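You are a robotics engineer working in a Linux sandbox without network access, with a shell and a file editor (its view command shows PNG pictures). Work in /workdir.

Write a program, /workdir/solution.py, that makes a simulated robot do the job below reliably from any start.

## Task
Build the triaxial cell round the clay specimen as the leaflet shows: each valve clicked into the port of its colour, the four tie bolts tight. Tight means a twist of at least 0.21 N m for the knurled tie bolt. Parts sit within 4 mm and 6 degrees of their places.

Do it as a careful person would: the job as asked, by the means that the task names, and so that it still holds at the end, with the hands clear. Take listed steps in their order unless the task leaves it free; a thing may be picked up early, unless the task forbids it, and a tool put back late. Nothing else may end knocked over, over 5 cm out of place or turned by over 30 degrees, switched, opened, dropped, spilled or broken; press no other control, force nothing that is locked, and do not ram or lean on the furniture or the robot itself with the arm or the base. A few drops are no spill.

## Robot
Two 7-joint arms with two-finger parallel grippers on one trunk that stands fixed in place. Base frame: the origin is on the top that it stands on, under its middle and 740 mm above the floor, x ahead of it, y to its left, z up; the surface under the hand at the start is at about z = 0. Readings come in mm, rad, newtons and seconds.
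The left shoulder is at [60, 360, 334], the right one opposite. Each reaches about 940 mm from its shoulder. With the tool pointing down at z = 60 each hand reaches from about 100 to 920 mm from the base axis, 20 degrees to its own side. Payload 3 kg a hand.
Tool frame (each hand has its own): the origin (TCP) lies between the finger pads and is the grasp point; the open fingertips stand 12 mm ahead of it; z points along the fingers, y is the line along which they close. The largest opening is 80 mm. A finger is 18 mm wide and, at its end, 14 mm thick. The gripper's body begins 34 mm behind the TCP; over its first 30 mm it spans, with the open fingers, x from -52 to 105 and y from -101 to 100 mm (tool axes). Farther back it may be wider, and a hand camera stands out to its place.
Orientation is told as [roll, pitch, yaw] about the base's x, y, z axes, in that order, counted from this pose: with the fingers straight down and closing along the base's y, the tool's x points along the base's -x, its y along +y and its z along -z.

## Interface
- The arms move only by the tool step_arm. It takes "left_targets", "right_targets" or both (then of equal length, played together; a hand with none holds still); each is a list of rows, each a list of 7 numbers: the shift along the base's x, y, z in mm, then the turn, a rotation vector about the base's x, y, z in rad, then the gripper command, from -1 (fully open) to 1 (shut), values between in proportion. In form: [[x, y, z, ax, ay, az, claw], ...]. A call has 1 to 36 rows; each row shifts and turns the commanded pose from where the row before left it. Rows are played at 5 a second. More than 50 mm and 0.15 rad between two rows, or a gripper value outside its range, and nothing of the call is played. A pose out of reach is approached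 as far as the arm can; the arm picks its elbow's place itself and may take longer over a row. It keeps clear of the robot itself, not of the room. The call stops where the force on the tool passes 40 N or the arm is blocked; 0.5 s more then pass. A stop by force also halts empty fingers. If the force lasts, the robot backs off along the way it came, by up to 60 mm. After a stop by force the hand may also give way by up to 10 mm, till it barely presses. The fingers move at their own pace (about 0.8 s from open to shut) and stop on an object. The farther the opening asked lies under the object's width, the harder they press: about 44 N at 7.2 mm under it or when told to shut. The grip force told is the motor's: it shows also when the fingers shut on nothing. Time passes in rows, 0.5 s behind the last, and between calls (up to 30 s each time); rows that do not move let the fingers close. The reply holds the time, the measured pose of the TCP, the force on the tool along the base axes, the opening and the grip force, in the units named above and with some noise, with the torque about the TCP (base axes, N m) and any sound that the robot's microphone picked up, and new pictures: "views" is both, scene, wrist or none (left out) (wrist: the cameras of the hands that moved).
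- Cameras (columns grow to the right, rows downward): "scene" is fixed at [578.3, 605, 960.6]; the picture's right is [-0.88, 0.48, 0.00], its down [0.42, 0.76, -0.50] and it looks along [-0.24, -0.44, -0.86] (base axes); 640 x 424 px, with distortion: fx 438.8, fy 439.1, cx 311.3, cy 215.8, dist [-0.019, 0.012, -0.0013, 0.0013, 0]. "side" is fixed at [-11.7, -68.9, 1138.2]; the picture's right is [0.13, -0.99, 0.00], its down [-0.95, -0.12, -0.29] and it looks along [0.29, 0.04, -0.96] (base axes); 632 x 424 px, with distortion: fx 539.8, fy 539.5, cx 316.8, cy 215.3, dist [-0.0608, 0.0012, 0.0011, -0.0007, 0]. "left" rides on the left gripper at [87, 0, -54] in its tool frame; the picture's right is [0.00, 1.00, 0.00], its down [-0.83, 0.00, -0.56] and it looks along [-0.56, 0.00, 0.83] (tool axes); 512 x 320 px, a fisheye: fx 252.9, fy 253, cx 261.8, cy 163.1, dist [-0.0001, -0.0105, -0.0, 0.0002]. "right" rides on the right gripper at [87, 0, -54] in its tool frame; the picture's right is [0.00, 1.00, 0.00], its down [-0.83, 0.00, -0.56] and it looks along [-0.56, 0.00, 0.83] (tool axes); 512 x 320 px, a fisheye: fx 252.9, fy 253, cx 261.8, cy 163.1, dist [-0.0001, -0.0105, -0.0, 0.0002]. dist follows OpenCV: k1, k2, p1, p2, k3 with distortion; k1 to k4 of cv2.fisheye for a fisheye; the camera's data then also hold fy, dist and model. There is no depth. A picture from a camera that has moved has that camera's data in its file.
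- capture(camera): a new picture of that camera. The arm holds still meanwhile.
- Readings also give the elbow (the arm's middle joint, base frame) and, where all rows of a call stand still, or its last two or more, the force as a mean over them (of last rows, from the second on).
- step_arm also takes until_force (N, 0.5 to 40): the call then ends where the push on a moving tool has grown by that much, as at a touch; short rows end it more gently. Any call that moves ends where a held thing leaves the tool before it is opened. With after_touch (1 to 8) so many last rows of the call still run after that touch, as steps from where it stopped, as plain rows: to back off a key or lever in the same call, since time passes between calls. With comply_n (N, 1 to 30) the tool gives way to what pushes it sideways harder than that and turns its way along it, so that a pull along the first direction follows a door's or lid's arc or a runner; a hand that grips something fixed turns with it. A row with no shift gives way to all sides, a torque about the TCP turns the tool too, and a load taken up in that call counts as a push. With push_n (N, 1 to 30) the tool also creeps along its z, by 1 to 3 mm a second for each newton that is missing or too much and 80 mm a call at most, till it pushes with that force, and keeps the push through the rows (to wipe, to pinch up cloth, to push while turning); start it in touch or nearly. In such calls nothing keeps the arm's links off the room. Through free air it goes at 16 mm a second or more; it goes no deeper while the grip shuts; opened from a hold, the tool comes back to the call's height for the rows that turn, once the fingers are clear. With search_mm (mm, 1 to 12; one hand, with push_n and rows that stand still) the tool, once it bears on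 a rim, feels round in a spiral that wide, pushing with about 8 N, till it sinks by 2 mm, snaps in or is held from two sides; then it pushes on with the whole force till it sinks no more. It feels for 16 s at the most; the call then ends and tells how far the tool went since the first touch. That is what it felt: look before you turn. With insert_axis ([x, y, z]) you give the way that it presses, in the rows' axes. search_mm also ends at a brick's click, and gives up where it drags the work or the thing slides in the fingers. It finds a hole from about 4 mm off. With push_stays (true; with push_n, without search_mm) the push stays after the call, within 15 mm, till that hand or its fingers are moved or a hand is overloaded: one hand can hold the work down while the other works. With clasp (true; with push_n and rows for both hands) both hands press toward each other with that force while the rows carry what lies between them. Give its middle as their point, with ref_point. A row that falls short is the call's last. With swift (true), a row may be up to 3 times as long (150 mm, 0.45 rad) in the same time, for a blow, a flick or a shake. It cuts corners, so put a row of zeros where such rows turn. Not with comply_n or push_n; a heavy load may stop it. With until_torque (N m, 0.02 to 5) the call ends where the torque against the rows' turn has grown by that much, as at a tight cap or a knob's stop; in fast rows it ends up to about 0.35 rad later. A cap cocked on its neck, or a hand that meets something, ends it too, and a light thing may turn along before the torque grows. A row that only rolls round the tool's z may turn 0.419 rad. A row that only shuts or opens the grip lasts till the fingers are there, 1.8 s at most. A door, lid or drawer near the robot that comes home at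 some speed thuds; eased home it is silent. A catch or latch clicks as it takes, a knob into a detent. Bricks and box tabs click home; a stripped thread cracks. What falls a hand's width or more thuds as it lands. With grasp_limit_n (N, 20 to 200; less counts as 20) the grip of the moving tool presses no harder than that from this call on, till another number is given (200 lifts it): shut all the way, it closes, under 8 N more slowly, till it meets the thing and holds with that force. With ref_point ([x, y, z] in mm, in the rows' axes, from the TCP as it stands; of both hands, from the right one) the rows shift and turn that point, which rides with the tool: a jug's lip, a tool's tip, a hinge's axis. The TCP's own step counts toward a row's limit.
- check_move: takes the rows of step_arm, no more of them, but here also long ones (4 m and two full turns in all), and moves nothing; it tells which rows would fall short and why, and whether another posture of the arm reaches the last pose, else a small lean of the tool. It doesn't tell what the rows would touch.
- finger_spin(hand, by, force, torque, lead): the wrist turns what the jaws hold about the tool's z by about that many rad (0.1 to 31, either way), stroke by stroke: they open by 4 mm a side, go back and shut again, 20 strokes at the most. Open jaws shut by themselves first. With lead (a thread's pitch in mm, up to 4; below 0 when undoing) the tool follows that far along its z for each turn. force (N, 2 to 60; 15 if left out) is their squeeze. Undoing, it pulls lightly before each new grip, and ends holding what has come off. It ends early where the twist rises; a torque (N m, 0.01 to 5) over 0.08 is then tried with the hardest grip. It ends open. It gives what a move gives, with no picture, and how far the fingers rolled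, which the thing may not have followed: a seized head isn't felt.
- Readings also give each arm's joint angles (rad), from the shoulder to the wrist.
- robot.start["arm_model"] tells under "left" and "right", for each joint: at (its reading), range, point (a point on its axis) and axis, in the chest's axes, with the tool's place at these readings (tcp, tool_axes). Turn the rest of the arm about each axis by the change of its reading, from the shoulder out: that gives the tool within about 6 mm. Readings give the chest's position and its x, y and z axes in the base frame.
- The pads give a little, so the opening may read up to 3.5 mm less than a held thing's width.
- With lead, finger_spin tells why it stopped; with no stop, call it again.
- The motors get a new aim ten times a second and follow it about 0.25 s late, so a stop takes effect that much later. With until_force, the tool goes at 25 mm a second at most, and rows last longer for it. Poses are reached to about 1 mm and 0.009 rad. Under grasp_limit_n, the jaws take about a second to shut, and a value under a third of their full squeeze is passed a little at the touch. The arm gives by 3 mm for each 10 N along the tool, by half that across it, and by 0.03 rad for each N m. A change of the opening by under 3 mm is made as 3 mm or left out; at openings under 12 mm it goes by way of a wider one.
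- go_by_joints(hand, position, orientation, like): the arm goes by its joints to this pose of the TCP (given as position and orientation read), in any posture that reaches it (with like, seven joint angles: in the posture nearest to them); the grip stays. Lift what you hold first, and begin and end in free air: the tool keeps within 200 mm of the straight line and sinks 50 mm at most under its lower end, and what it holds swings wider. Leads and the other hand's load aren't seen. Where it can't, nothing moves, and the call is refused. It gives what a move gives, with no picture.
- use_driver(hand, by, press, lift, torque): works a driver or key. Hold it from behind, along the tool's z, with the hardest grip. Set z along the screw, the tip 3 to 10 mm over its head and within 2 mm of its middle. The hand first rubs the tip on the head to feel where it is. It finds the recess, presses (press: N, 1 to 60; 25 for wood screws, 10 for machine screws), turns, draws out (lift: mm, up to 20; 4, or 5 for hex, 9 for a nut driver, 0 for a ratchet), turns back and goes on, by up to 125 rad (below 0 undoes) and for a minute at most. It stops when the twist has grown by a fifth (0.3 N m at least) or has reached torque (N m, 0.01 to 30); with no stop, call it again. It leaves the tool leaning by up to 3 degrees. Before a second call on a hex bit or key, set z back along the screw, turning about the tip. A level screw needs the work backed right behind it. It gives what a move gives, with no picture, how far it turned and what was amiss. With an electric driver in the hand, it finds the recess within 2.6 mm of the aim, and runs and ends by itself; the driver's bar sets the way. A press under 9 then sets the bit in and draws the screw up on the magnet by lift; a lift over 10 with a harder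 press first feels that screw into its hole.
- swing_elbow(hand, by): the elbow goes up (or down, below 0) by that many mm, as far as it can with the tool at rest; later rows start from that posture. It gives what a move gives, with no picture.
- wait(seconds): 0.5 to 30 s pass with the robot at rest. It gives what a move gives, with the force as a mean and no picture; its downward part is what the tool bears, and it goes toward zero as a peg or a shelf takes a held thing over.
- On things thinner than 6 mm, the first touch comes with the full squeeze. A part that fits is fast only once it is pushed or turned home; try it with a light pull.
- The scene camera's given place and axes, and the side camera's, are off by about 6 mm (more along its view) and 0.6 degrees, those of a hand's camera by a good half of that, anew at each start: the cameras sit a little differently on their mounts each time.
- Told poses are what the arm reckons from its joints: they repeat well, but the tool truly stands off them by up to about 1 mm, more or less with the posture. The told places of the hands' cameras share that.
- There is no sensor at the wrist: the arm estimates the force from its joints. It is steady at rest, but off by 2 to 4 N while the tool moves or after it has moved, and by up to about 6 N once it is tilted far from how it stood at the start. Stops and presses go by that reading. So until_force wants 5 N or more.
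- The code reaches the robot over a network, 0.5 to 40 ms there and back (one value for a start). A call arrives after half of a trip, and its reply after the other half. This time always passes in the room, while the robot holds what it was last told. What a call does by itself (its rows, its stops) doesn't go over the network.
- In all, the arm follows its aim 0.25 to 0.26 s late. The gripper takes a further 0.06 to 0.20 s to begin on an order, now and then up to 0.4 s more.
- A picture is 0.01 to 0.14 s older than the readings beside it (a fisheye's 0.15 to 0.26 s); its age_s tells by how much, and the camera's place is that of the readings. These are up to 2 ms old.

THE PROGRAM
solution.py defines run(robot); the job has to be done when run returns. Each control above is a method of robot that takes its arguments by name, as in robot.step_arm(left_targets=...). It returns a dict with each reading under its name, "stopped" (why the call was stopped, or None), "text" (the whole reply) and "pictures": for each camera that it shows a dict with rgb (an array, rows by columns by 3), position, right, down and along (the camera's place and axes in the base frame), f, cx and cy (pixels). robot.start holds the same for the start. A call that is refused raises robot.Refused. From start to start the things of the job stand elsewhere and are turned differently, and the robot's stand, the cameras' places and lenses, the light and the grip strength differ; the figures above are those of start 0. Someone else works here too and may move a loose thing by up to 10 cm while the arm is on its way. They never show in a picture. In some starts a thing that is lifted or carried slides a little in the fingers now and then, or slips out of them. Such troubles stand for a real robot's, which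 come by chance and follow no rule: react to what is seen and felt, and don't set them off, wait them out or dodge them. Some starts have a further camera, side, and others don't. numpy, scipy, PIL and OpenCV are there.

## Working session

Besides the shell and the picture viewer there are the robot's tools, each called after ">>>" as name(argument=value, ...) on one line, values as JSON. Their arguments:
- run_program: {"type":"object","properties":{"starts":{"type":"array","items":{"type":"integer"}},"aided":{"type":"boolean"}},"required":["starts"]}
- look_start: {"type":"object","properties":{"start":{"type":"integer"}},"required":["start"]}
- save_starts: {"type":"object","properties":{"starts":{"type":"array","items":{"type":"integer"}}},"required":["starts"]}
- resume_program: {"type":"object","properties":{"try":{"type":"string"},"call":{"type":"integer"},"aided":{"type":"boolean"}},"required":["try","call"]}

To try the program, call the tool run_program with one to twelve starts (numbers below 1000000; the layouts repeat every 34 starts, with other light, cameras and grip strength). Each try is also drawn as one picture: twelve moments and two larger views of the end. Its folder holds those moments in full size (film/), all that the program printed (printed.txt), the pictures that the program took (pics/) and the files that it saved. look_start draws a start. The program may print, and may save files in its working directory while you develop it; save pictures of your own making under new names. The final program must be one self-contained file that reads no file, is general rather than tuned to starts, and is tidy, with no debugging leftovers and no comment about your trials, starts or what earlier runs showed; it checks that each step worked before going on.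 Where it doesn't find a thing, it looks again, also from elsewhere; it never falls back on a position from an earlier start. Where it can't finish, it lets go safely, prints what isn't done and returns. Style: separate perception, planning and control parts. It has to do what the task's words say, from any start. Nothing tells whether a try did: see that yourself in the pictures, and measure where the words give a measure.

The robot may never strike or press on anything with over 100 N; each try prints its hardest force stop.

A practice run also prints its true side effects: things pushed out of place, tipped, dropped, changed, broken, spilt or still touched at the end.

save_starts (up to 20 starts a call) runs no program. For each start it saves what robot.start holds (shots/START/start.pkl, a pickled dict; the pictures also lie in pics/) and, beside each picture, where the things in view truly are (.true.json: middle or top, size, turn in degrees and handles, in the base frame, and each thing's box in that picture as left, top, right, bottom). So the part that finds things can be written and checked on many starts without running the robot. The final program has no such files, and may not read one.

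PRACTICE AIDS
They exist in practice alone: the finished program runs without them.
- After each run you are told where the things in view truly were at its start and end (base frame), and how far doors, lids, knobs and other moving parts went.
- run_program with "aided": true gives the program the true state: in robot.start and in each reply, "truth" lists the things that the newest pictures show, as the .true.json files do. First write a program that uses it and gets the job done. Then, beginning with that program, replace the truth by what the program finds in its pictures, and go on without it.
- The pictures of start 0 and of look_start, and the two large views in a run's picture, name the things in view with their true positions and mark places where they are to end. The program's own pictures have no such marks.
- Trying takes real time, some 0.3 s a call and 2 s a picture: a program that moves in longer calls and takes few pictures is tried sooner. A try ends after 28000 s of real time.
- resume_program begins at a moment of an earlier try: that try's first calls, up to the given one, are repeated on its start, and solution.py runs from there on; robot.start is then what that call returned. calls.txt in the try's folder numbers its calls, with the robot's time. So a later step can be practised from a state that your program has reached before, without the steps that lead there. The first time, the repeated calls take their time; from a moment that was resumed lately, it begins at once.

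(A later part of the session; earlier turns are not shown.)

```bash
cd /workdir && ls -la . src dev && wc -l src/* dev/*.py && cat src/a_head.py src/b_geom.py src/c_parts.py
```

```text
.:
total 40
drwxr-xr-x  9 agent agent 4096 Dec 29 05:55 .
drwxr-xr-x 22 root  root  4096 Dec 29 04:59 ..
drwxr-xr-x  3 agent agent 4096 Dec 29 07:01 dev
drwxr-xr-x  2 agent agent 4096 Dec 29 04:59 pics
drwxr-xr-x 23 agent agent 4096 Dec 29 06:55 runs
drwxr-xr-x 36 agent agent 4096 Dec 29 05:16 shots
-rw-r--r--  1 agent agent 1043 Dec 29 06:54 solution.py
drwxr-xr-x  2 agent agent 4096 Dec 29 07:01 src
drwxr-xr-x  3 agent agent 4096 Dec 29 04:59 start0
drwxr-xr-x  2 agent agent 4096 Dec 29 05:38 tmp

dev:
total 108
drwxr-xr-x 3 agent agent 4096 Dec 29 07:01 .
drwxr-xr-x 9 agent agent 4096 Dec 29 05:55 ..
drwxr-xr-x 2 agent agent 4096 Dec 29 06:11 __pycache__
-rw-r--r-- 1 agent agent 2827 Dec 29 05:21 arm.py
-rw-r--r-- 1 agent agent  926 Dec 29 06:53 distr.py
-rw-r--r-- 1 agent agent 1245 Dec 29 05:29 exp.py
-rw-r--r-- 1 agent agent 3979 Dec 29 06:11 exp2.py
-rw-r--r-- 1 agent agent 1795 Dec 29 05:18 geo.py
-rw-r--r-- 1 agent agent 1228 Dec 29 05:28 kin0.py
-rw-r--r-- 1 agent agent  559 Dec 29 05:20 leaf.py
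-rw-r--r-- 1 agent agent  345 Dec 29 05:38 lib.py
-rw-r--r-- 1 agent agent 2025 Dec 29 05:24 meas1.py
-rw-r--r-- 1 agent agent  533 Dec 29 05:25 meas2.py
-rw-r--r-- 1 agent agent 1029 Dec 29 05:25 meas3.py
-rw-r--r-- 1 agent agent  279 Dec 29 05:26 meas4.py
-rw-r--r-- 1 agent agent  840 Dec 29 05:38 meas5.py
-rw-r--r-- 1 agent agent  921 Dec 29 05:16 mont.py
-rw-r--r-- 1 agent agent 3163 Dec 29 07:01 off.py
-rw-r--r-- 1 agent agent 2466 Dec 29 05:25 sheet.py
-rw-r--r-- 1 agent agent  462 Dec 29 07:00 t_close.py
-rw-r--r-- 1 agent agent 2275 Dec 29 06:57 t_col.py
-rw-r--r-- 1 agent agent 1251 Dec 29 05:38 t_kin.py
-rw-r--r-- 1 agent agent  796 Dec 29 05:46 t_l2.py
-rw-r--r-- 1 agent agent 1090 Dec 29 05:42 t_legs.py
-rw-r--r-- 1 agent agent  628 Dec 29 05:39 t_mount.py
-rw-r--r-- 1 agent agent  643 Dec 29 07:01 t_search.py
-rw-r--r-- 1 agent agent  828 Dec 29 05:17 truth.py

src:
total 76
drwxr-xr-x 2 agent agent  4096 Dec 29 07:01 .
drwxr-xr-x 9 agent agent  4096 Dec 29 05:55 ..
-rw-r--r-- 1 agent agent   513 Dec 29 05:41 a_head.py
-rw-r--r-- 1 agent agent  3546 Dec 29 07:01 b_geom.py
-rw-r--r-- 1 agent agent  2687 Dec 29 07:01 c_parts.py
-rw-r--r-- 1 agent agent  6432 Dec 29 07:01 d1_view.py
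-rw-r--r-- 1 agent agent  6186 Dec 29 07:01 d2_looks.py
-rw-r--r-- 1 agent agent  7893 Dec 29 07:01 d3_find.py
-rw-r--r-- 1 agent agent  8784 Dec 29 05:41 e_kin.py
-rw-r--r-- 1 agent agent 10879 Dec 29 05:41 f_plan.py
-rw-r--r-- 1 agent agent  6025 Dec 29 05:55 h_ctrl.py
   16 src/a_head.py
  121 src/b_geom.py
   68 src/c_parts.py
  141 src/d1_view.py
  117 src/d2_looks.py
  164 src/d3_find.py
  168 src/e_kin.py
  233 src/f_plan.py
  145 src/h_ctrl.py
   49 dev/arm.py
   13 dev/distr.py
   25 dev/exp.py
   51 dev/exp2.py
   40 dev/geo.py
   24 dev/kin0.py
   13 dev/leaf.py
    6 dev/lib.py
   38 dev/meas1.py
   11 dev/meas2.py
   18 dev/meas3.py
    9 dev/meas4.py
   14 dev/meas5.py
   14 dev/mont.py
   49 dev/off.py
   37 dev/sheet.py
    6 dev/t_close.py
   33 dev/t_col.py
   25 dev/t_kin.py
   16 dev/t_l2.py
   15 dev/t_legs.py
   10 dev/t_mount.py
   11 dev/t_search.py
   19 dev/truth.py
 1719 total
"""Build the triaxial cell round the clay specimen, in the leaflet's order.

The file has five parts: the parts' dimensions and plain geometry, perception,
planning, control, and the job itself.  Lengths are in mm, angles in rad.
"""
import itertools
from collections import namedtuple

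import cv2
import numpy as np
from scipy import ndimage
from scipy.optimize import least_squares
from scipy.sparse.csgraph import dijkstra
from scipy.spatial.distance import cdist
from scipy.spatial.transform import Rotation

# ============================================================================
# Geometry
# ============================================================================

EX, EY, EZ = np.eye(3)
TOOL_DOWN = np.diag([-1.0, 1.0, -1.0])


def vec(*values):
    return np.hstack(values).astype(float)


def unit(v):
    return v / np.maximum(np.linalg.norm(v, axis=-1, keepdims=True), 1e-12)


def dot(a, b):
    return np.sum(a * b, axis=-1)


def norm(v):
    return np.linalg.norm(v, axis=-1)


def wrap(angle, period=2 * np.pi):
    return (angle + period / 2) % period - period / 2


def turn(rotvec):
    return Rotation.from_rotvec(np.asarray(rotvec, float)).as_matrix()


def rotvec_of(matrix):
    return Rotation.from_matrix(matrix).as_rotvec()


def heading(angle):
    return np.stack([np.cos(angle), np.sin(angle), np.zeros_like(angle)], -1)


def bearing(v):
    return np.arctan2(v[..., 1], v[..., 0])


def across(axis):
    """Two unit vectors square to an axis and to each other."""
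    first = unit(np.cross(EY if abs(axis[1]) < 0.9 else EX, axis))
    return first, np.cross(axis, first)


def angle_between(a, b):
    return np.arctan2(norm(np.cross(a, b)), dot(a, b))


def turn_onto(a, b):
    """The smallest rotation that takes direction a to direction b."""
    return turn(unit(np.cross(a, b)) * angle_between(a, b))


class Pose:
    """A rigid motion: position p and rotation matrix R."""

    def __init__(self, p=(0, 0, 0), R=np.eye(3)):
        self.p, self.R = np.array(p, float), np.array(R, float)

    @staticmethod
    def flat(p, yaw=0.0):
        return Pose(p, turn(EZ * yaw))

    @staticmethod
    def tool(p, yaw=0.0, tilt=0.0):
        """Fingers down; yaw is where the hand's camera faces, and tilt lifts that camera."""
        return Pose(p, turn(EZ * yaw) @ turn(EY * tilt) @ TOOL_DOWN)

    def __mul__(self, other):
        return Pose(self(other.p), self.R @ other.R)

    def __call__(self, points):
        return np.asarray(points, float) @ self.R.T + self.p

    def inverse(self):
        return Pose(-self.R.T @ self.p, self.R.T)

    def shifted(self, by):
        return Pose(self.p + by, self.R)

    def nudged(self, twist):
        """Shifted by twist[:3] and turned about its origin by twist[3:], in outer axes."""
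        return Pose(self.p + twist[:3], turn(twist[3:]) @ self.R)

    def twist_to(self, other):
        return vec(other.p - self.p, rotvec_of(other.R @ self.R.T))

    @property
    def axis(self):
        return self.R[:, 2]

    @property
    def yaw(self):
        return bearing(self.R[:, 0])

    def hides(self, points, eye, grown):
        """Which points the solid, grown by that much, hides from the eye."""
        start = (eye - self.pose.p) @ self.pose.R
        ray = (points - eye) @ self.pose.R + 1e-9
        half = self.half + self.rounding * vec(1, 1, 0) + grown
        cuts = (np.array([-half, half])[:, None] - start) / ray
        enters, leaves = cuts.min(0).max(-1), cuts.max(0).min(-1)
        if self.rounding:
            flat = dot(ray[:, :2], ray[:, :2])
            middle = -ray[:, :2] @ start[:2] / flat
            spread = middle ** 2 - (start[:2] @ start[:2] - half[0] ** 2) / flat
            spread = np.sign(spread) * np.sqrt(np.abs(spread))
            enters, leaves = np.maximum(enters, middle - spread), np.minimum(leaves, middle + spread)
        return np.maximum(enters, 0) < np.minimum(leaves, 1)


def circle(radius, z=0.0, count=12):
    return radius * heading(np.linspace(0, 2 * np.pi, count, endpoint=False)) + z * EZ


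class Solid(namedtuple("Solid", "pose half rounding")):
    """A box whose outline is grown by a rounding radius: a block or a cylinder."""

    @staticmethod
    def block(x, y, z):
        low, high = np.array([x, y, z], float).T
        return Solid(Pose((low + high) / 2), (high - low) / 2, 0.0)

    @staticmethod
    def cylinder(radius, bottom, top):
        return Solid(Pose([0, 0, (bottom + top) / 2]), vec(0, 0, (top - bottom) / 2), radius)

    def at(self, pose):
        return self._replace(pose=pose * self.pose)

    def distance(self, points):
        d = np.abs((points - self.pose.p) @ self.pose.R) - self.half
        x, y, z = d[..., 0], d[..., 1], d[..., 2]
        flat = np.hypot(np.maximum(x, 0), np.maximum(y, 0)) + np.minimum(np.maximum(x, y), 0) - self.rounding
        return np.hypot(np.maximum(flat, 0), np.maximum(z, 0)) + np.minimum(np.maximum(flat, z), 0)


# ============================================================================
# The parts.  Each has its origin in the middle of its underside and z upward.
# ============================================================================

COLOURS = ("red", "blue", "green", "yellow")
DECK = 22.0
SPIGOT_TOP = 33.0
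PEDESTAL_TOP = 44.0
PORTS = np.array([[x, -92.0, DECK] for x in (-57, -19, 19, 57)])
BOLT_HOLES = np.array([[x, y, 0.0] for x, y in ((-44, -44), (44, 44), (44, -44), (-44, 44))])
PLATE_FACE = 18.0

# Round parts as (radius, bottom, top) sections.
TURNED = {
    "valve": [(4, 0, 12), (8, 12, 32), (10, 32, 47)],
    "ring": [(46.5, 0, 5)],
    "stone": [(19, 0, 6.4)],
    "specimen": [(19, 0, 76)],
    "cap": [(19, 0, 21)],
    "chamber": [(46, 0, 140)],
    "bolt": [(4, 0, 167), (14, 167, 191)],
    "piston": [(6, 0, 115)],
    "anvil": [(13, 0, 22)],
}
SHAPES = {kind: [Solid.cylinder(*s) for s in sections] for kind, sections in TURNED.items()}
SHAPES.update({
    "base": [Solid.block((-75, 75), (-113, 63), (0, DECK)), Solid.cylinder(39, 0, SPIGOT_TOP),
             Solid.cylinder(19, 0, PEDESTAL_TOP)],
    "plate": [Solid.block((-57, 57), (-57, 57), (0, PLATE_FACE)), Solid.cylinder(16, 0, 46)],
    "tray": [Solid.block((-125, 125), (-50, 50), (0, 8))],
    "valve stand": [Solid.block((-90, 90), (-22, 22), (0, 22))],
    "bolt rack": [Solid.block((-125, 125), (-30, 30), (0, 50))],
    "leaflet": [Solid.block((0, 310), (-220, 220), (-250, 0)).at(Pose(R=turn(-EY * 0.96)))],
})


def kind_of(name):
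    """'valve red' is a valve and 'stone 2' a stone."""
    return name if name in SHAPES else name.split()[0]


def opaque(name):
    """The solids of a part that hide what is behind them."""
    return [] if name in ("ring", "chamber") else SHAPES[kind_of(name)]
```

```bash
cd /workdir && cat src/d1_view.py src/d2_looks.py
```

```text
# ============================================================================
# Perception: pictures
# ============================================================================

def told_camera(picture):
    axes = np.array([picture["right"], picture["down"], picture["along"]], float).T
    return Pose(picture["position"], Rotation.from_matrix(axes).as_matrix())


def ramp(value, start, end):
    return np.clip((value - start) / (end - start), 0, 1)


# Ranges of hue, saturation and brightness, with the table taken as plain grey of brightness 1.
PAINTS = {
    "red": ((-10, 13), (0.35, 2), (0.2, 9)),
    "brown": ((17, 27), (0.42, 2), (0.15, 9)),
    "wood": ((29, 37), (0.28, 0.62), (0.3, 9)),
    "yellow": ((41, 56), (0.35, 2), (0.25, 9)),
    "green": ((110, 155), (0.28, 2), (0.2, 9)),
    "blue": ((208, 232), (0.4, 2), (0.2, 9)),
    "cream": ((35, 68), (0.09, 0.24), (0.9, 9)),
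    "dark": ((-400, 400), (-1, 0.3), (-1, 0.62)),
    "grey": ((-400, 400), (-1, 0.12), (0.65, 9)),
}


def gripper_blocks(opening):
    """The parts of a gripper that its own camera sees, as x, y, z ranges in the tool frame."""
    blocks = [((-54, 23), vec(y, y + 26), (-60, -32)) for y in range(-104, 104, 26)]
    for side in (1, -1):
        inner = opening / 2
        blocks.append(((-10, 11), side * vec(inner - 1.5, inner + 16), (-14, 14.5)))
        blocks.append(((-12, 12.5), side * vec(inner + 2, inner + 22), (-22, -4)))
        blocks.append(((-13, 13.5), side * vec(inner + 4, inner + 30), (-34, -14)))
    return blocks


class View:
    """A picture from a hand's fisheye camera, with the camera's place."""

    def __init__(self, picture, eye, opening, robot_spheres):
        self.eye, self.told = eye, told_camera(picture)
        self.focus, self.centre = vec(picture["f"], picture["fy"]), vec(picture["cx"], picture["cy"])
        self.lens = vec(np.array(picture["dist"])[::-1], 1)
        self.rgb = picture["rgb"]
        self.layers = {}
        self.clear = self._clear_part(opening, robot_spheres)

    @property
    def camera(self):
        return self.told * self.eye.correction

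    @property
    def tool(self):
        return self.told * self.eye.mount.inverse()

    def pixels(self, points, camera=None):
        camera = camera or self.camera
        local = (points - camera.p) @ camera.R
        radius = np.hypot(local[..., 0], local[..., 1]) + 1e-9
        angle = np.arctan2(radius, local[..., 2])
        bent = angle * np.polyval(self.lens, np.minimum(angle, 1.4) ** 2)
        return self.centre + self.focus * local[..., :2] * (bent / radius)[..., None]

    def _clear_part(self, opening, robot_spheres):
        """Where the picture shows neither the robot nor the lens's black corners."""
        rows, columns = np.indices(self.rgb.shape[:2])
        clear = (np.hypot(columns - self.centre[0], rows - self.centre[1]) < 1.03 * self.focus[0]).astype(np.uint8)
        clear[[0, 1, -2, -1]] = clear[:, [0, 1, -2, -1]] = 0
        outlines = [self.tool(list(itertools.product(*block))) for block in gripper_blocks(opening)]
        camera = self.camera
        for *centre, radius in robot_spheres:
            towards = centre - camera.p
            if angle_between(towards, camera.axis) < 1.5:
                outlines.append(centre + circle(1.1 * radius)[:, :2] @ np.array(across(unit(towards))))
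        for outline in outlines:
            cv2.fillConvexPoly(clear, cv2.convexHull(self.pixels(outline).round().astype(np.int32)), 0)
        return clear

    def sample(self, image, pixels, how=cv2.INTER_LINEAR):
        """The image's values at an array (..., 2) of pixels."""
        flat = pixels.reshape(-1, 2).astype(np.float32)
        width = 1024
        padded = np.zeros((-(-len(flat) // width) * width or width, 2), np.float32)
        padded[:len(flat)] = flat
        values = cv2.remap(image, padded.reshape(-1, width, 2), None, how)
        return values.reshape(len(padded), -1)[:len(flat)].reshape(pixels.shape[:-1] + image.shape[2:])

    def sees(self, pixels):
        return self.sample(self.clear, pixels, cv2.INTER_NEAREST) > 0

    def mm_per_pixel(self, point):
        return norm(point - self.camera.p) / self.focus[0]

    def table_colour(self):
        """The colour that most of the picture has."""
        return np.median(self.rgb[self.clear > 0], axis=0)

    def layer(self, name):
        """The picture balanced to a grey table, or a measure taken of that."""
        if name not in self.layers:
            self.layers[name] = self._make_layer(name).astype(np.float32)
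        return self.layers[name]

    def _make_layer(self, name):
        if name == "balanced":
            image = self.rgb / self.eye.white
            grey = (self.clear > 0) & (np.ptp(image, axis=-1) < 0.12 * image.max(-1))
            return image / np.percentile(image[grey] if grey.any() else image, 60)
        if name == "contrast":
            red, green, blue = np.moveaxis(np.sqrt(self.layer("balanced") + 0.05), -1, 0)
            return cv2.GaussianBlur(np.dstack([(red + green + blue) / 1.5, 1.5 * (red - green), red + green - 2 * blue]), None, 0.7)
        if name == "grain":
            dx, dy = (cv2.Sobel(self.layer("contrast"), -1, *order, scale=1 / 8) for order in ((1, 0), (0, 1)))
            tensor = cv2.GaussianBlur(np.dstack([dot(dx, dx) - dot(dy, dy), 2 * dot(dx, dy), dot(dx, dx) + dot(dy, dy)]), None, 0.8)
            return tensor[..., :2] / (tensor[..., 2:] + 0.025 ** 2)
        if name == "hsv":
            return cv2.cvtColor(cv2.GaussianBlur(self.layer("balanced"), None, 0.7), cv2.COLOR_RGB2HSV)
        hue, saturation, value = np.moveaxis(self.layer("hsv"), -1, 0)
        measures = ((hue + 60) % 360 - 60, saturation, value)
        match = 1.0
        for measure, (low, high), soft in zip(measures, PAINTS[name], (4, 0.07, 0.15)):
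            match = match * ramp(measure, low - soft, low) * ramp(measure, high + soft, high)
        return match


class Eye:
    """A hand's camera: where it is said to sit on the tool, and how far off that is."""

    def __init__(self):
        self.mounts = []
        self.correction = Pose()
        self.white = np.ones(3)

    def note(self, tool, picture):
        self.mounts.append(tool.inverse() * told_camera(picture))
        turns = Rotation.from_matrix([m.R for m in self.mounts])
        self.mount = Pose(np.mean([m.p for m in self.mounts], 0), turns.mean().as_matrix())


# ============================================================================
# Perception: what the parts look like
# ============================================================================

def outline(x, y, z):
    corners = [vec(x[i], y[j], z) for i, j in ((0, 0), (1, 0), (1, 1), (0, 1))]
    return list(zip(corners, corners[1:] + corners[:1]))


def box_edges(solid):
    (x, y, z) = np.array([solid.pose.p - solid.half, solid.pose.p + solid.half]).T
    return outline(x, y, z[0]) + outline(x, y, z[1])


def grid(x, y, z):
    return np.array(list(itertools.product(*map(np.atleast_1d, (x, y, z)))), float)


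def trace(rims, lines, spacing):
    """Points along level circles (radius, centre) and straight lines, with their directions."""
    points, tangents = [np.zeros((0, 3))], [np.zeros((0, 3))]
    for radius, centre in rims:
        spokes = circle(1, 0, int(np.clip(2 * np.pi * radius / spacing, 10, 120)))
        points.append(radius * spokes + (centre if np.ndim(centre) else centre * EZ))
        tangents.append(np.cross(EZ, spokes))
    for a, b in lines:
        a, b = vec(a), vec(b)
        count = int(np.clip(norm(b - a) / spacing, 3, 50))
        points.append(np.linspace(a, b, count + 2)[1:-1])
        tangents.append(np.tile(unit(b - a), (count, 1)))
    return np.vstack(points), np.vstack(tangents)


class Look:
    """A part's edges, for measuring its pose, and clues to it, for searching.

    A clue is (paint, points) that have that paint, ("not " + paint, points), or
    ("edge", points, directions).  The search goes through them in their order.
    """

    def __init__(self, clues, rims=(), walls=(), lines=(), period=None, rest=Pose()):
        self.clues, self.rims, self.walls, self.lines = clues, list(rims), walls, list(lines)
        self.period, self.rest = period, rest

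    def edges(self, eye, spacing):
        """Edge points and directions as seen from a point in the part's frame."""
        lines = list(self.lines)
        for radius, bottom, top in self.walls:
            if norm(eye[:2]) > 1.5 * radius:
                for side in (1, -1):
                    foot = radius * heading(bearing(eye) + side * np.arccos(radius / norm(eye[:2])))
                    lines.append((foot + bottom * EZ, foot + top * EZ))
        return trace(self.rims, lines, spacing)


def edge_clue(rims=(), lines=(), spacing=8):
    return ("edge", *trace(rims, lines, spacing))


def valve_look(colour):
    sides = [(vec(0, s * r, a), vec(0, s * r, b)) for r, a, b in TURNED["valve"] for s in (1, -1)]
    clues = [(colour, grid(0, (0, -6, 6), (39.5, 35, 44))), ("yellow", grid(0, (-4, 4), (16, 22, 28))),
             ("not " + colour, np.vstack([grid(0, (-17, 17), (36, 43)), grid(0, (-6, 6), 54), grid(0, 0, (2, 6))])),
             edge_clue(lines=sides + [(vec(0, -10, 47), vec(0, 10, 47))], spacing=4)]
    lying = turn(EY * np.radians(85))
    return Look(clues, [(10, 47), (10, 32), (8, 12), (2.5, 0)], [(4, 3, 12), (8, 12, 32), (10, 32, 47)],
                period=2 * np.pi, rest=Pose(9 * EZ - 23.5 * lying[:, 2], lying))


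def block_look(kind, holes, patches):
    solid = SHAPES[kind][0]
    clues = [("wood", patches), edge_clue(lines=box_edges(solid)[4:], spacing=15)]
    return Look(clues, holes, lines=box_edges(solid), period=np.pi)


def make_looks():
    deck, face = box_edges(SHAPES["base"][0]), box_edges(SHAPES["plate"][0])
    discs, base_holes = [(15, p) for p in PORTS], [(4.4, p + DECK * EZ) for p in BOLT_HOLES]
    plate_holes = [(4.7, p + PLATE_FACE * EZ) for p in BOLT_HOLES]
    bands = [(46, z) for z in (109, 116, 24, 31)]
    looks = {
        "base": Look([(c, p + circle(10, 0, 6)) for c, p in zip(COLOURS, PORTS)]
                     + [edge_clue(discs + base_holes), edge_clue(lines=deck[4:], spacing=15)],
                     discs + base_holes + [(4.8, p) for p in PORTS], lines=deck, period=2 * np.pi),
        "plate": Look([("blue", circle(38, PLATE_FACE, 8)), ("not blue", circle(8, 40, 4)),
                       edge_clue(lines=face[4:], spacing=12), edge_clue(plate_holes + [(16, 46)])],
                      plate_holes + [(16, 46), (8, 46), (16, PLATE_FACE)], [(16, PLATE_FACE, 46)], face, np.pi / 2),
        "ring": Look([("red", circle(43, 3, 16)), ("not red", circle(31, 3, 8)), edge_clue([(46.5, 3), (39.5, 3)])],
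                     [(46.5, 5), (39.5, 5), (46.5, 0)], rest=Pose(17 * EZ)),
        "stone": Look([("cream", circle(12, 6, 6)), ("not cream", circle(28, 6, 8)), edge_clue([(19, 6.4)], spacing=5)],
                      [(19, 6.4), (19, 0)], rest=Pose(17 * EZ)),
        "specimen": Look([("brown", circle(12, 70, 6)), ("brown", circle(12, 8, 6)), edge_clue([(19, 76)], spacing=5)],
                         [(19, 76), (19, 0)], [(19, 0, 76)]),
        "cap": Look([edge_clue([(19, 21)], spacing=6), edge_clue([(8, 21)], spacing=4), ("grey", circle(13, 21, 6))],
                    [(19, 21), (8, 21), (19, 0)], [(19, 0, 21)]),
        "chamber": Look([edge_clue([(46, 112.5)], spacing=12), edge_clue([(46, 27.5)], spacing=12),
                         edge_clue([(46, 139)], spacing=12)], bands + [(46, 140), (46, 0)], [(46, 0, 140)]),
        "bolt": Look([("yellow", circle(8, 185, 6)), edge_clue([(14, 191)], spacing=4)],
                     [(14, 191), (14, 175)], [(14, 175, 191), (4, 0, 167)], rest=Pose(6 * EZ)),
        "piston": Look([edge_clue([(5.5, 114.5)], spacing=2)], [(4.5, 115), (6, 113.5)], [(6, 3, 113)], rest=Pose(6 * EZ)),
        "anvil": Look([("dark", circle(7, 16, 6)), ("not dark", circle(28, 11, 8)), edge_clue([(12.5, 20)], spacing=4)],
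                      [(13, 0), (13, 19.5), (10.5, 22)], [(13, 0, 19.5)]),
        "tray": block_look("tray", [], grid((0, -10, 115, -115), (40, -40), 8)),
        "valve stand": block_look("valve stand", [(4.8, p) for p in grid((-57, -19, 19, 57), 0, 22)], grid((0, -78, 78), (13, -13), 22)),
        "bolt rack": block_look("bolt rack", [], grid((0, -115, 115, 60, -60), (20, -20), 50)),
    }
    looks.update({f"valve {colour}": valve_look(colour) for colour in COLOURS})
    return looks


LOOKS = make_looks()


def look_of(name):
    return LOOKS.get(name) or LOOKS[kind_of(name)]
```

```bash
cd /workdir && cat src/d3_find.py src/e_kin.py
```

```text
# ============================================================================
# Perception: searching and measuring
# ============================================================================

def clue_values(views, clue, p, R):
    """How well a clue holds, from 0 to 1, for a part at positions p and rotations R."""
    name, points = clue[:2]
    places = points @ np.swapaxes(R, -1, -2) + p[:, None]
    middles = places.mean(1)
    worth = np.array([v.sees(v.pixels(middles)) / norm(middles - v.camera.p) ** 7 for v in views])
    worth = worth / (worth.max(0) + 1e-40) if len(views) > 1 else np.ones((1, len(p)))
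    total, weight = np.zeros(places.shape[:2]), np.full(places.shape[:2], 1e-3)
    for view, share in zip(views, worth):
        use = np.flatnonzero(share > 0.12)
        pixels = view.pixels(places[use])
        if name == "edge":
            dx, dy = np.moveaxis(unit(view.pixels(places[use] + clue[2] @ np.swapaxes(R[use], -1, -2)) - pixels), -1, 0)
            value = dot(view.sample(view.layer("grain"), pixels), np.stack([dy * dy - dx * dx, -2 * dx * dy], -1))
        else:
            value = view.sample(view.layer(name.split()[-1]), pixels)
            value = 1 - value if name.startswith("not") else value
        seen = view.sees(pixels) * share[use, None]
        total[use] += value * seen
        weight[use] += seen
    counted = weight > 0.01
    return (total / weight).sum(1) / np.maximum(counted.sum(1), 0.6 * len(points))


def best_of(scores, count):
    return np.argsort(-scores, kind="stable")[:count]


def search(views, look, centre, reach, rest=None, count=3):
    """The likeliest poses of a part that rests within reach (x, y) of centre, with their scores."""
    rest = rest or look.rest
    step = np.clip(1.7 * min(v.mm_per_pixel(centre) for v in views), 1.0, 3.0)
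    p = grid(*(np.arange(c - r, c + r, step) for c, r in zip(centre, np.broadcast_to(reach, 2))), 0)
    R = np.broadcast_to(rest.R, (len(p), 3, 3))
    if look.period:
        paint, points = look.clues[0]
        anchor = rest(points[0])
        spots = p[clue_values(views, (paint, anchor[None] * EZ), p, np.broadcast_to(np.eye(3), R.shape)) > 0.4]
        spots = spots[::len(spots) // 12000 + 1]
        size = max(norm(rest(clue[1]) - anchor).max() for clue in look.clues)
        yaws = turn(np.outer(np.arange(0, 2 * np.pi, np.clip(1.5 * step / size, 0.04, 0.15)), EZ))
        p = (spots[:, None] + yaws @ (rest.p - anchor * vec(1, 1, 0))).reshape(-1, 3)
        R = np.tile(yaws @ rest.R, (len(spots), 1, 1))
    else:
        p = p + rest.p
    score = np.zeros(len(p))
    for clue, keep in zip(look.clues, [15000, 5000] + [2000] * len(look.clues)):
        for first in range(0, len(p), 20000):
            part = slice(first, first + 20000)
            score[part] += clue_values(views, clue, p[part], R[part]) / len(look.clues)
        best = best_of(score, keep)
        p, R, score = p[best], R[best], score[best]
    found = []
    while len(p) and len(found) < count:
        found.append((score[0], Pose(p[0], R[0])))
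        apart = norm(p - p[0]) > 12
        p, R, score = p[apart], R[apart], score[apart]
    return found


Matches = namedtuple("Matches", "view points normals pixels strength")
Measure = namedtuple("Measure", "pose quality seen")


def match_edges(view, name, pose, others, reach):
    """The picture's edges that lie within reach pixels of the part's visible edges."""
    eye = pose.inverse()(view.camera.p)
    points, tangents = look_of(name).edges(eye, 3 * view.mm_per_pixel(pose.p))
    places = pose(points)
    pixels = view.pixels(places)
    along = view.pixels(pose(points + tangents)) - pixels
    normals = unit(along)[:, ::-1] * [1, -1]
    shown = view.sees(pixels + 2 * normals) & view.sees(pixels - 2 * normals)
    for solid in opaque(name):
        shown &= ~solid.hides(points, eye, -0.5)
    for solid in others:
        shown &= ~solid.hides(places + 4 * unit(view.camera.p - places), view.camera.p, 1.5)
    points, pixels, normals, along = points[shown], pixels[shown], normals[shown], unit(along[shown])
    offsets = np.arange(-reach - 1, reach + 1.1, 0.5)
    lines = pixels[:, None] + offsets[:, None] * normals[:, None]
    profile = sum(view.sample(view.layer("contrast"), lines + k * along[:, None]) for k in (-1, 0, 1)) / 3
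    slope = norm(profile[:, 2:] - profile[:, :-2])
    before, at, after = slope[:, :-2], slope[:, 1:-1], slope[:, 2:]
    peaks = ((at >= before) & (at > after)) * np.sqrt(at) * np.exp(-(offsets[2:-2] / reach) ** 2)
    row, best = np.arange(len(points)), peaks.argmax(1)
    before, at, after = before[row, best], at[row, best], after[row, best]
    shift = offsets[2:-2][best] + np.clip(0.25 * (after - before) / (2 * at - before - after + 1e-9), -0.25, 0.25)
    strength = ramp(at, 0.008, 0.04) * (peaks[row, best] > 0)
    return Matches(view, points, normals, pixels + shift[:, None] * normals, strength)


def misfit(matches, pose, camera=None):
    return dot(matches.view.pixels(pose(matches.points), camera) - matches.pixels, matches.normals)


def solve(residuals, strength, start, spread, scale):
    """Robust least squares for unknowns that are thought to lie within spread of nought."""
    x, free = start.copy(), np.flatnonzero(spread)
    for _ in range(4):
        r = residuals(x)
        J = np.stack([(residuals(x + 1e-4 * np.eye(len(x))[k]) - r) / 1e-4 for k in free], -1)
        weight = strength / (1 + (r / scale) ** 2) ** 2
        prior = 1 / spread[free] ** 2
        x[free] -= np.linalg.solve(J.T @ (J * weight[:, None]) + np.diag(prior), J.T @ (weight * r) + prior * x[free])
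    return x


ON_TABLE = vec(20, 20, 0, 0, 0, 0.3)


def measure(views, name, guess, others=(), spread=ON_TABLE, frame=None, reach=4.0):
    """Fits a part's edges to the pictures.

    spread tells how far it may have shifted along and turned about the axes of frame.
    The quality is the share of its visible edges that the pictures bear out.
    """
    frame = frame or Pose(guess.p)
    held = frame.inverse() * guess

    def posed(x):
        return frame * Pose(x[:3], turn(x[3:])) * held

    x = np.zeros(6)
    for window in [w for w in (9.0, 6.0, 4.0, 3.0, 2.0, 1.5) if w <= reach]:
        found = [match_edges(v, name, posed(x), others, window) for v in views]
        strength = np.concatenate([m.strength for m in found])
        if len(strength) < 8:
            return Measure(guess, 0.0, len(strength))
        x = solve(lambda x: np.concatenate([misfit(m, posed(x)) for m in found]), strength, x, spread, window / 2)
    off = np.concatenate([misfit(m, posed(x)) for m in found])
    return Measure(posed(x), np.mean(strength * ramp(np.abs(off), 1.4, 0.7)), len(off))


def calibrate(views, base, others):
    """Corrects a hand camera's mount by pictures of the base from several sides."""
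    eye = views[0].eye
    spread = vec(4, 4, 4, 0.006, 0.006, 0.006, 20, 20, 0.3)
    x = vec(Pose().twist_to(eye.correction), 0, 0, 0)

    def posed(x):
        return Pose().nudged(x[:6]), base.nudged(vec(x[6:8], 0, 0, 0, x[8]))

    def residuals(x):
        correction, pose = posed(x)
        return np.concatenate([misfit(m, pose, m.view.told * correction) for m in found])

    own = []
    for view in views:
        rough = search([view], LOOKS["base"], base(PORTS[0]), 15, count=1)
        own.append(measure([view], "base", rough[0][1] if rough else base, others, vec(9, 9, 5, 0.01, 0.01, 0.05)))
    found = [match_edges(v, "base", m.pose, others, 1.5) for v, m in zip(views, own) if m.quality > 0.5]
    if len(found) < 3:
        return None
    strength = np.concatenate([m.strength for m in found])
    for scale in (30, 5, 1.5, 0.7):
        x = solve(residuals, strength, x, spread, scale)
    eye.correction, pose = posed(x)
    return Measure(pose, np.mean(strength * ramp(np.abs(residuals(x)), 1.4, 0.7)), len(strength))


# ============================================================================
# Planning: the arms, the room and ways through it
# ============================================================================

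def beads(a, b, radius, spacing=0.7):
    """Spheres (x, y, z, r) along a line."""
    a, b = np.array(a, float), np.array(b, float)
    count = int(np.ceil(norm(b - a) / (radius * spacing))) + 1
    return np.c_[np.linspace(a, b, count), np.full(count, radius)]


def hand_spheres(side):
    """The gripper's body, its camera and the wrist's last link, in the tool frame."""
    parts = [beads([0, -82, z], [0, 82, z], 23, 0.9) for z in (-58, -84)]
    parts += [beads([x, -94, -42], [x, 94, -42], 9, 1.4) for x in (-12, 12)]
    parts += [beads([0, y, -43], [0, y, -95], 10, 1.5) for y in (-93, 93)]
    parts += [beads([-41, -8, z], [-41, 8, z], 14, 1.2) for z in (-55, -72)]
    parts += [beads([92, -4, -60], [92, 4, -60], 18), beads([82, 0, -70], [35, 0, -98], 15, 1.2),
              beads([0, 0, -122], [0, 0, -160], 47), beads([0, -70, -126], [0, 74, -126], 25, 1.0),
              beads([0, -98, -85], [0, -98, -118], 14, 1.2)]
    return np.vstack(parts) * [1, -side, 1, 1]


def finger_spheres(opening):
    half = []
    for x in (-5, 5):
        half += [beads([x, 4.5, 7.5], [x, 4.5, -6], 4.7, 1.0), beads([x, 9.5, 7.5], [x, 10.5, -6], 4.7, 1.0)]
    half.append(beads([0, 11, -12], [0, 17, -30], 11.5))
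    half = np.vstack(half) + [0, opening / 2, 0, 0]
    return np.vstack([half, half * [1, -1, 1, 1]])


class Chain:
    """One arm's kinematics and shape.  Methods take joint angles as arrays (..., 7)."""

    LEVER = 300.0

    def __init__(self, start, hand):
        model = start["arm_model"][hand]
        chest = Pose(start["chest position"], np.array(start["chest axes"], float).T)
        self.side = 1 if hand == "left" else -1
        self.zero = np.array(model["at"])
        self.low, self.high = np.array(model["range"]).T
        self.points = chest(model["point"])
        self.axes = unit(np.array(model["axis"]) @ chest.R.T)
        self.tool = chest * Pose(model["tcp"], Rotation.from_matrix(np.array(model["tool_axes"]).T).as_matrix())
        self.shoulder = self.points[0]
        self.skew = np.array([np.cross(np.eye(3), a) for a in self.axes])
        self.link_of, self.links = self._link_spheres()
        self.hand = hand_spheres(self.side)

    def _link_spheres(self):
        shoulder, _, upper, elbow, wrist, _, last = self.points
        axes, inward = self.axes, -self.side * self.axes[5]
        fore = unit(axes[4] * dot(axes[4], wrist - elbow))
        root = wrist - fore * dot(wrist - elbow, fore)
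        groups = [(0, beads(shoulder - 72 * axes[1], shoulder + 72 * axes[1], 60, 1.2)),
                  (2, beads(shoulder + 0.35 * (upper - shoulder), shoulder + 0.85 * (upper - shoulder), 63)),
                  (3, beads(elbow - 58 * axes[3], elbow + 58 * axes[3], 58, 1.0)),
                  (3, beads(root + 60 * fore, root + 170 * fore, 61)),
                  (4, beads(wrist - 175 * fore + 50 * inward, wrist - 50 * fore + 85 * inward, 44)),
                  (4, beads(wrist, wrist + 76 * inward, 56)),
                  (5, beads(last - 45 * self.tool.axis, last + 20 * self.tool.axis, 52)),
                  (5, beads(wrist, last, 50)[1:-1])]
        return np.concatenate([[k] * len(g) for k, g in groups]), np.vstack([g for _, g in groups])

    def motions(self, q):
        """How each link has turned and shifted from the model's posture."""
        delta = np.asarray(q, float) - self.zero
        R, t = np.eye(3), np.zeros(3)
        Rs, ts = [], []
        for k in range(7):
            angle = delta[..., k, None, None]
            own = np.eye(3) + np.sin(angle) * self.skew[k] + (1 - np.cos(angle)) * (self.skew[k] @ self.skew[k])
            after = R @ own
            t = t + (R - after) @ self.points[k]
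            R = after
            Rs.append(R)
            ts.append(t)
        return np.stack(Rs, -3), np.stack(ts, -2)

    def forward(self, q):
        R, t = self.motions(q)
        return R[..., 6, :, :] @ self.tool.p + t[..., 6, :], R[..., 6, :, :] @ self.tool.R

    def pose(self, q):
        return Pose(*self.forward(q))

    def spheres(self, q, carried):
        """Centres (..., n, 3) of the links' spheres, then of those carried in the tool frame."""
        R, t = self.motions(q)
        links = np.einsum("...kij,kj->...ki", R[..., self.link_of, :, :], self.links[:, :3]) + t[..., self.link_of, :]
        held = self.tool(carried[:, :3]) @ np.swapaxes(R[..., 6, :, :], -1, -2) + t[..., 6, None, :]
        return np.concatenate([links, held], -2)

    def slack(self, q):
        """How far the joint that is nearest to its end is from it."""
        return np.minimum(q - self.low, self.high - q).min(-1)

    def jacobian(self, q):
        """The tool's position and rotation, and (..., 7, 6) how each joint moves them."""
        Rs, ts = self.motions(q)
        p = Rs[..., 6, :, :] @ self.tool.p + ts[..., 6, :]
        axes = np.einsum("...kij,kj->...ki", Rs, self.axes)
        pivots = np.einsum("...kij,kj->...ki", Rs, self.points) + ts
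        J = np.concatenate([np.cross(axes, p[..., None, :] - pivots) / self.LEVER, axes], -1)
        return p, Rs[..., 6, :, :] @ self.tool.R, J

    def track(self, q, p, R, rounds=3):
        """The posture that the arm comes to when its tool makes a short move to (p, R)."""
        for _ in range(rounds):
            here, axes, J = self.jacobian(q)
            error = np.concatenate([(p - here) / self.LEVER, np.cross(axes, R, axis=-2).sum(-1) / 2], -1)
            normal = np.swapaxes(J, -1, -2) @ J + 1e-4 * np.eye(6)
            q = q + (J @ np.linalg.solve(normal, error[..., None]))[..., 0]
        return q

    def to_ask_for(self, q):
        """go_by_joints lets the elbow drift towards the joints' middles: ask for a little less."""
        swing = np.linalg.svd(self.jacobian(q)[2])[0][:, 6]
        asked = q - 0.06 * swing * (swing @ ((self.low + self.high) / 2 - q))
        return np.clip(asked, self.low + 0.01, self.high - 0.01)

    def postures(self, p, R, count=72):
        """All postures, sampled by the last joint, for tool poses (n, 3), (n, 3, 3).

        Returns the index of the pose that each belongs to, and the joint angles.
        """
        shoulder, _, upper, elbow, wrist, _, last = self.points
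        axes = self.axes
        upper_len, fore_len = norm(elbow - shoulder), norm(wrist - elbow)
        roll = np.linspace(self.low[6], self.high[6], count + 2)[1:-1]
        back = turn(np.outer(self.zero[6] - roll, axes[6]))
        whole = (R @ self.tool.R.T)[:, None]
        link6 = whole @ back
        w = (p + whole[:, 0] @ (last - self.tool.p))[:, None] + link6 @ (wrist - last)
        a6, a7 = link6 @ axes[5], link6 @ axes[6]
        reach = norm(w - shoulder)
        line = unit(w - shoulder)
        at_wrist = (reach ** 2 + fore_len ** 2 - upper_len ** 2) / (2 * reach * fore_len)
        at_shoulder = (reach ** 2 + upper_len ** 2 - fore_len ** 2) / (2 * reach * upper_len)
        fore_sign, upper_sign = np.sign(dot(axes[4], wrist - elbow)), np.sign(dot(axes[2], elbow - shoulder))
        with np.errstate(invalid="ignore", divide="ignore"):
            cone5 = np.arccos(at_wrist) + angle_between(axes[4] * fore_sign, wrist - elbow)
            cone3 = np.arccos(at_shoulder) + angle_between(axes[2] * upper_sign, elbow - shoulder)
            e1 = unit(a6 - line * dot(a6, line)[..., None])
            swing = np.arccos(dot(a6, line) / (np.tan(cone5) * dot(a6, e1)))
        bend = np.sign(dot(axes[3], np.cross(elbow - shoulder, wrist - shoulder)))

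        def twist(before, about, after):
            return np.arctan2(dot(np.cross(before, after), about), dot(before, after) - dot(before, about) * dot(after, about))

        found = []
        for way, flip in itertools.product((1, -1), (1, -1)):
            out = e1 * np.cos(swing)[..., None] + way * np.cross(line, e1) * np.sin(swing)[..., None]
            a5 = fore_sign * (line * np.cos(cone5)[..., None] - out * np.sin(cone5)[..., None])
            a3 = upper_sign * (line * np.cos(cone3)[..., None] + out * np.sin(cone3)[..., None])
            a2 = flip * unit(np.cross(axes[0], a3))
            now = [EX, axes[0], a2, a3, bend * np.cross(out, line), a5, a6, a7]
            then = [EX, *axes]
            q = [self.zero[k] + twist(*now[k:k + 3]) - twist(*then[k:k + 3]) for k in range(6)]
            found.append(np.stack([*q, np.broadcast_to(roll, reach.shape)], -1))
        middle = (self.low + self.high) / 2
        q = middle + wrap(np.concatenate(found, 1) - middle)
        valid = np.nan_to_num(self.slack(q), nan=-1) > 0
        return np.nonzero(valid)[0], q[valid]
```

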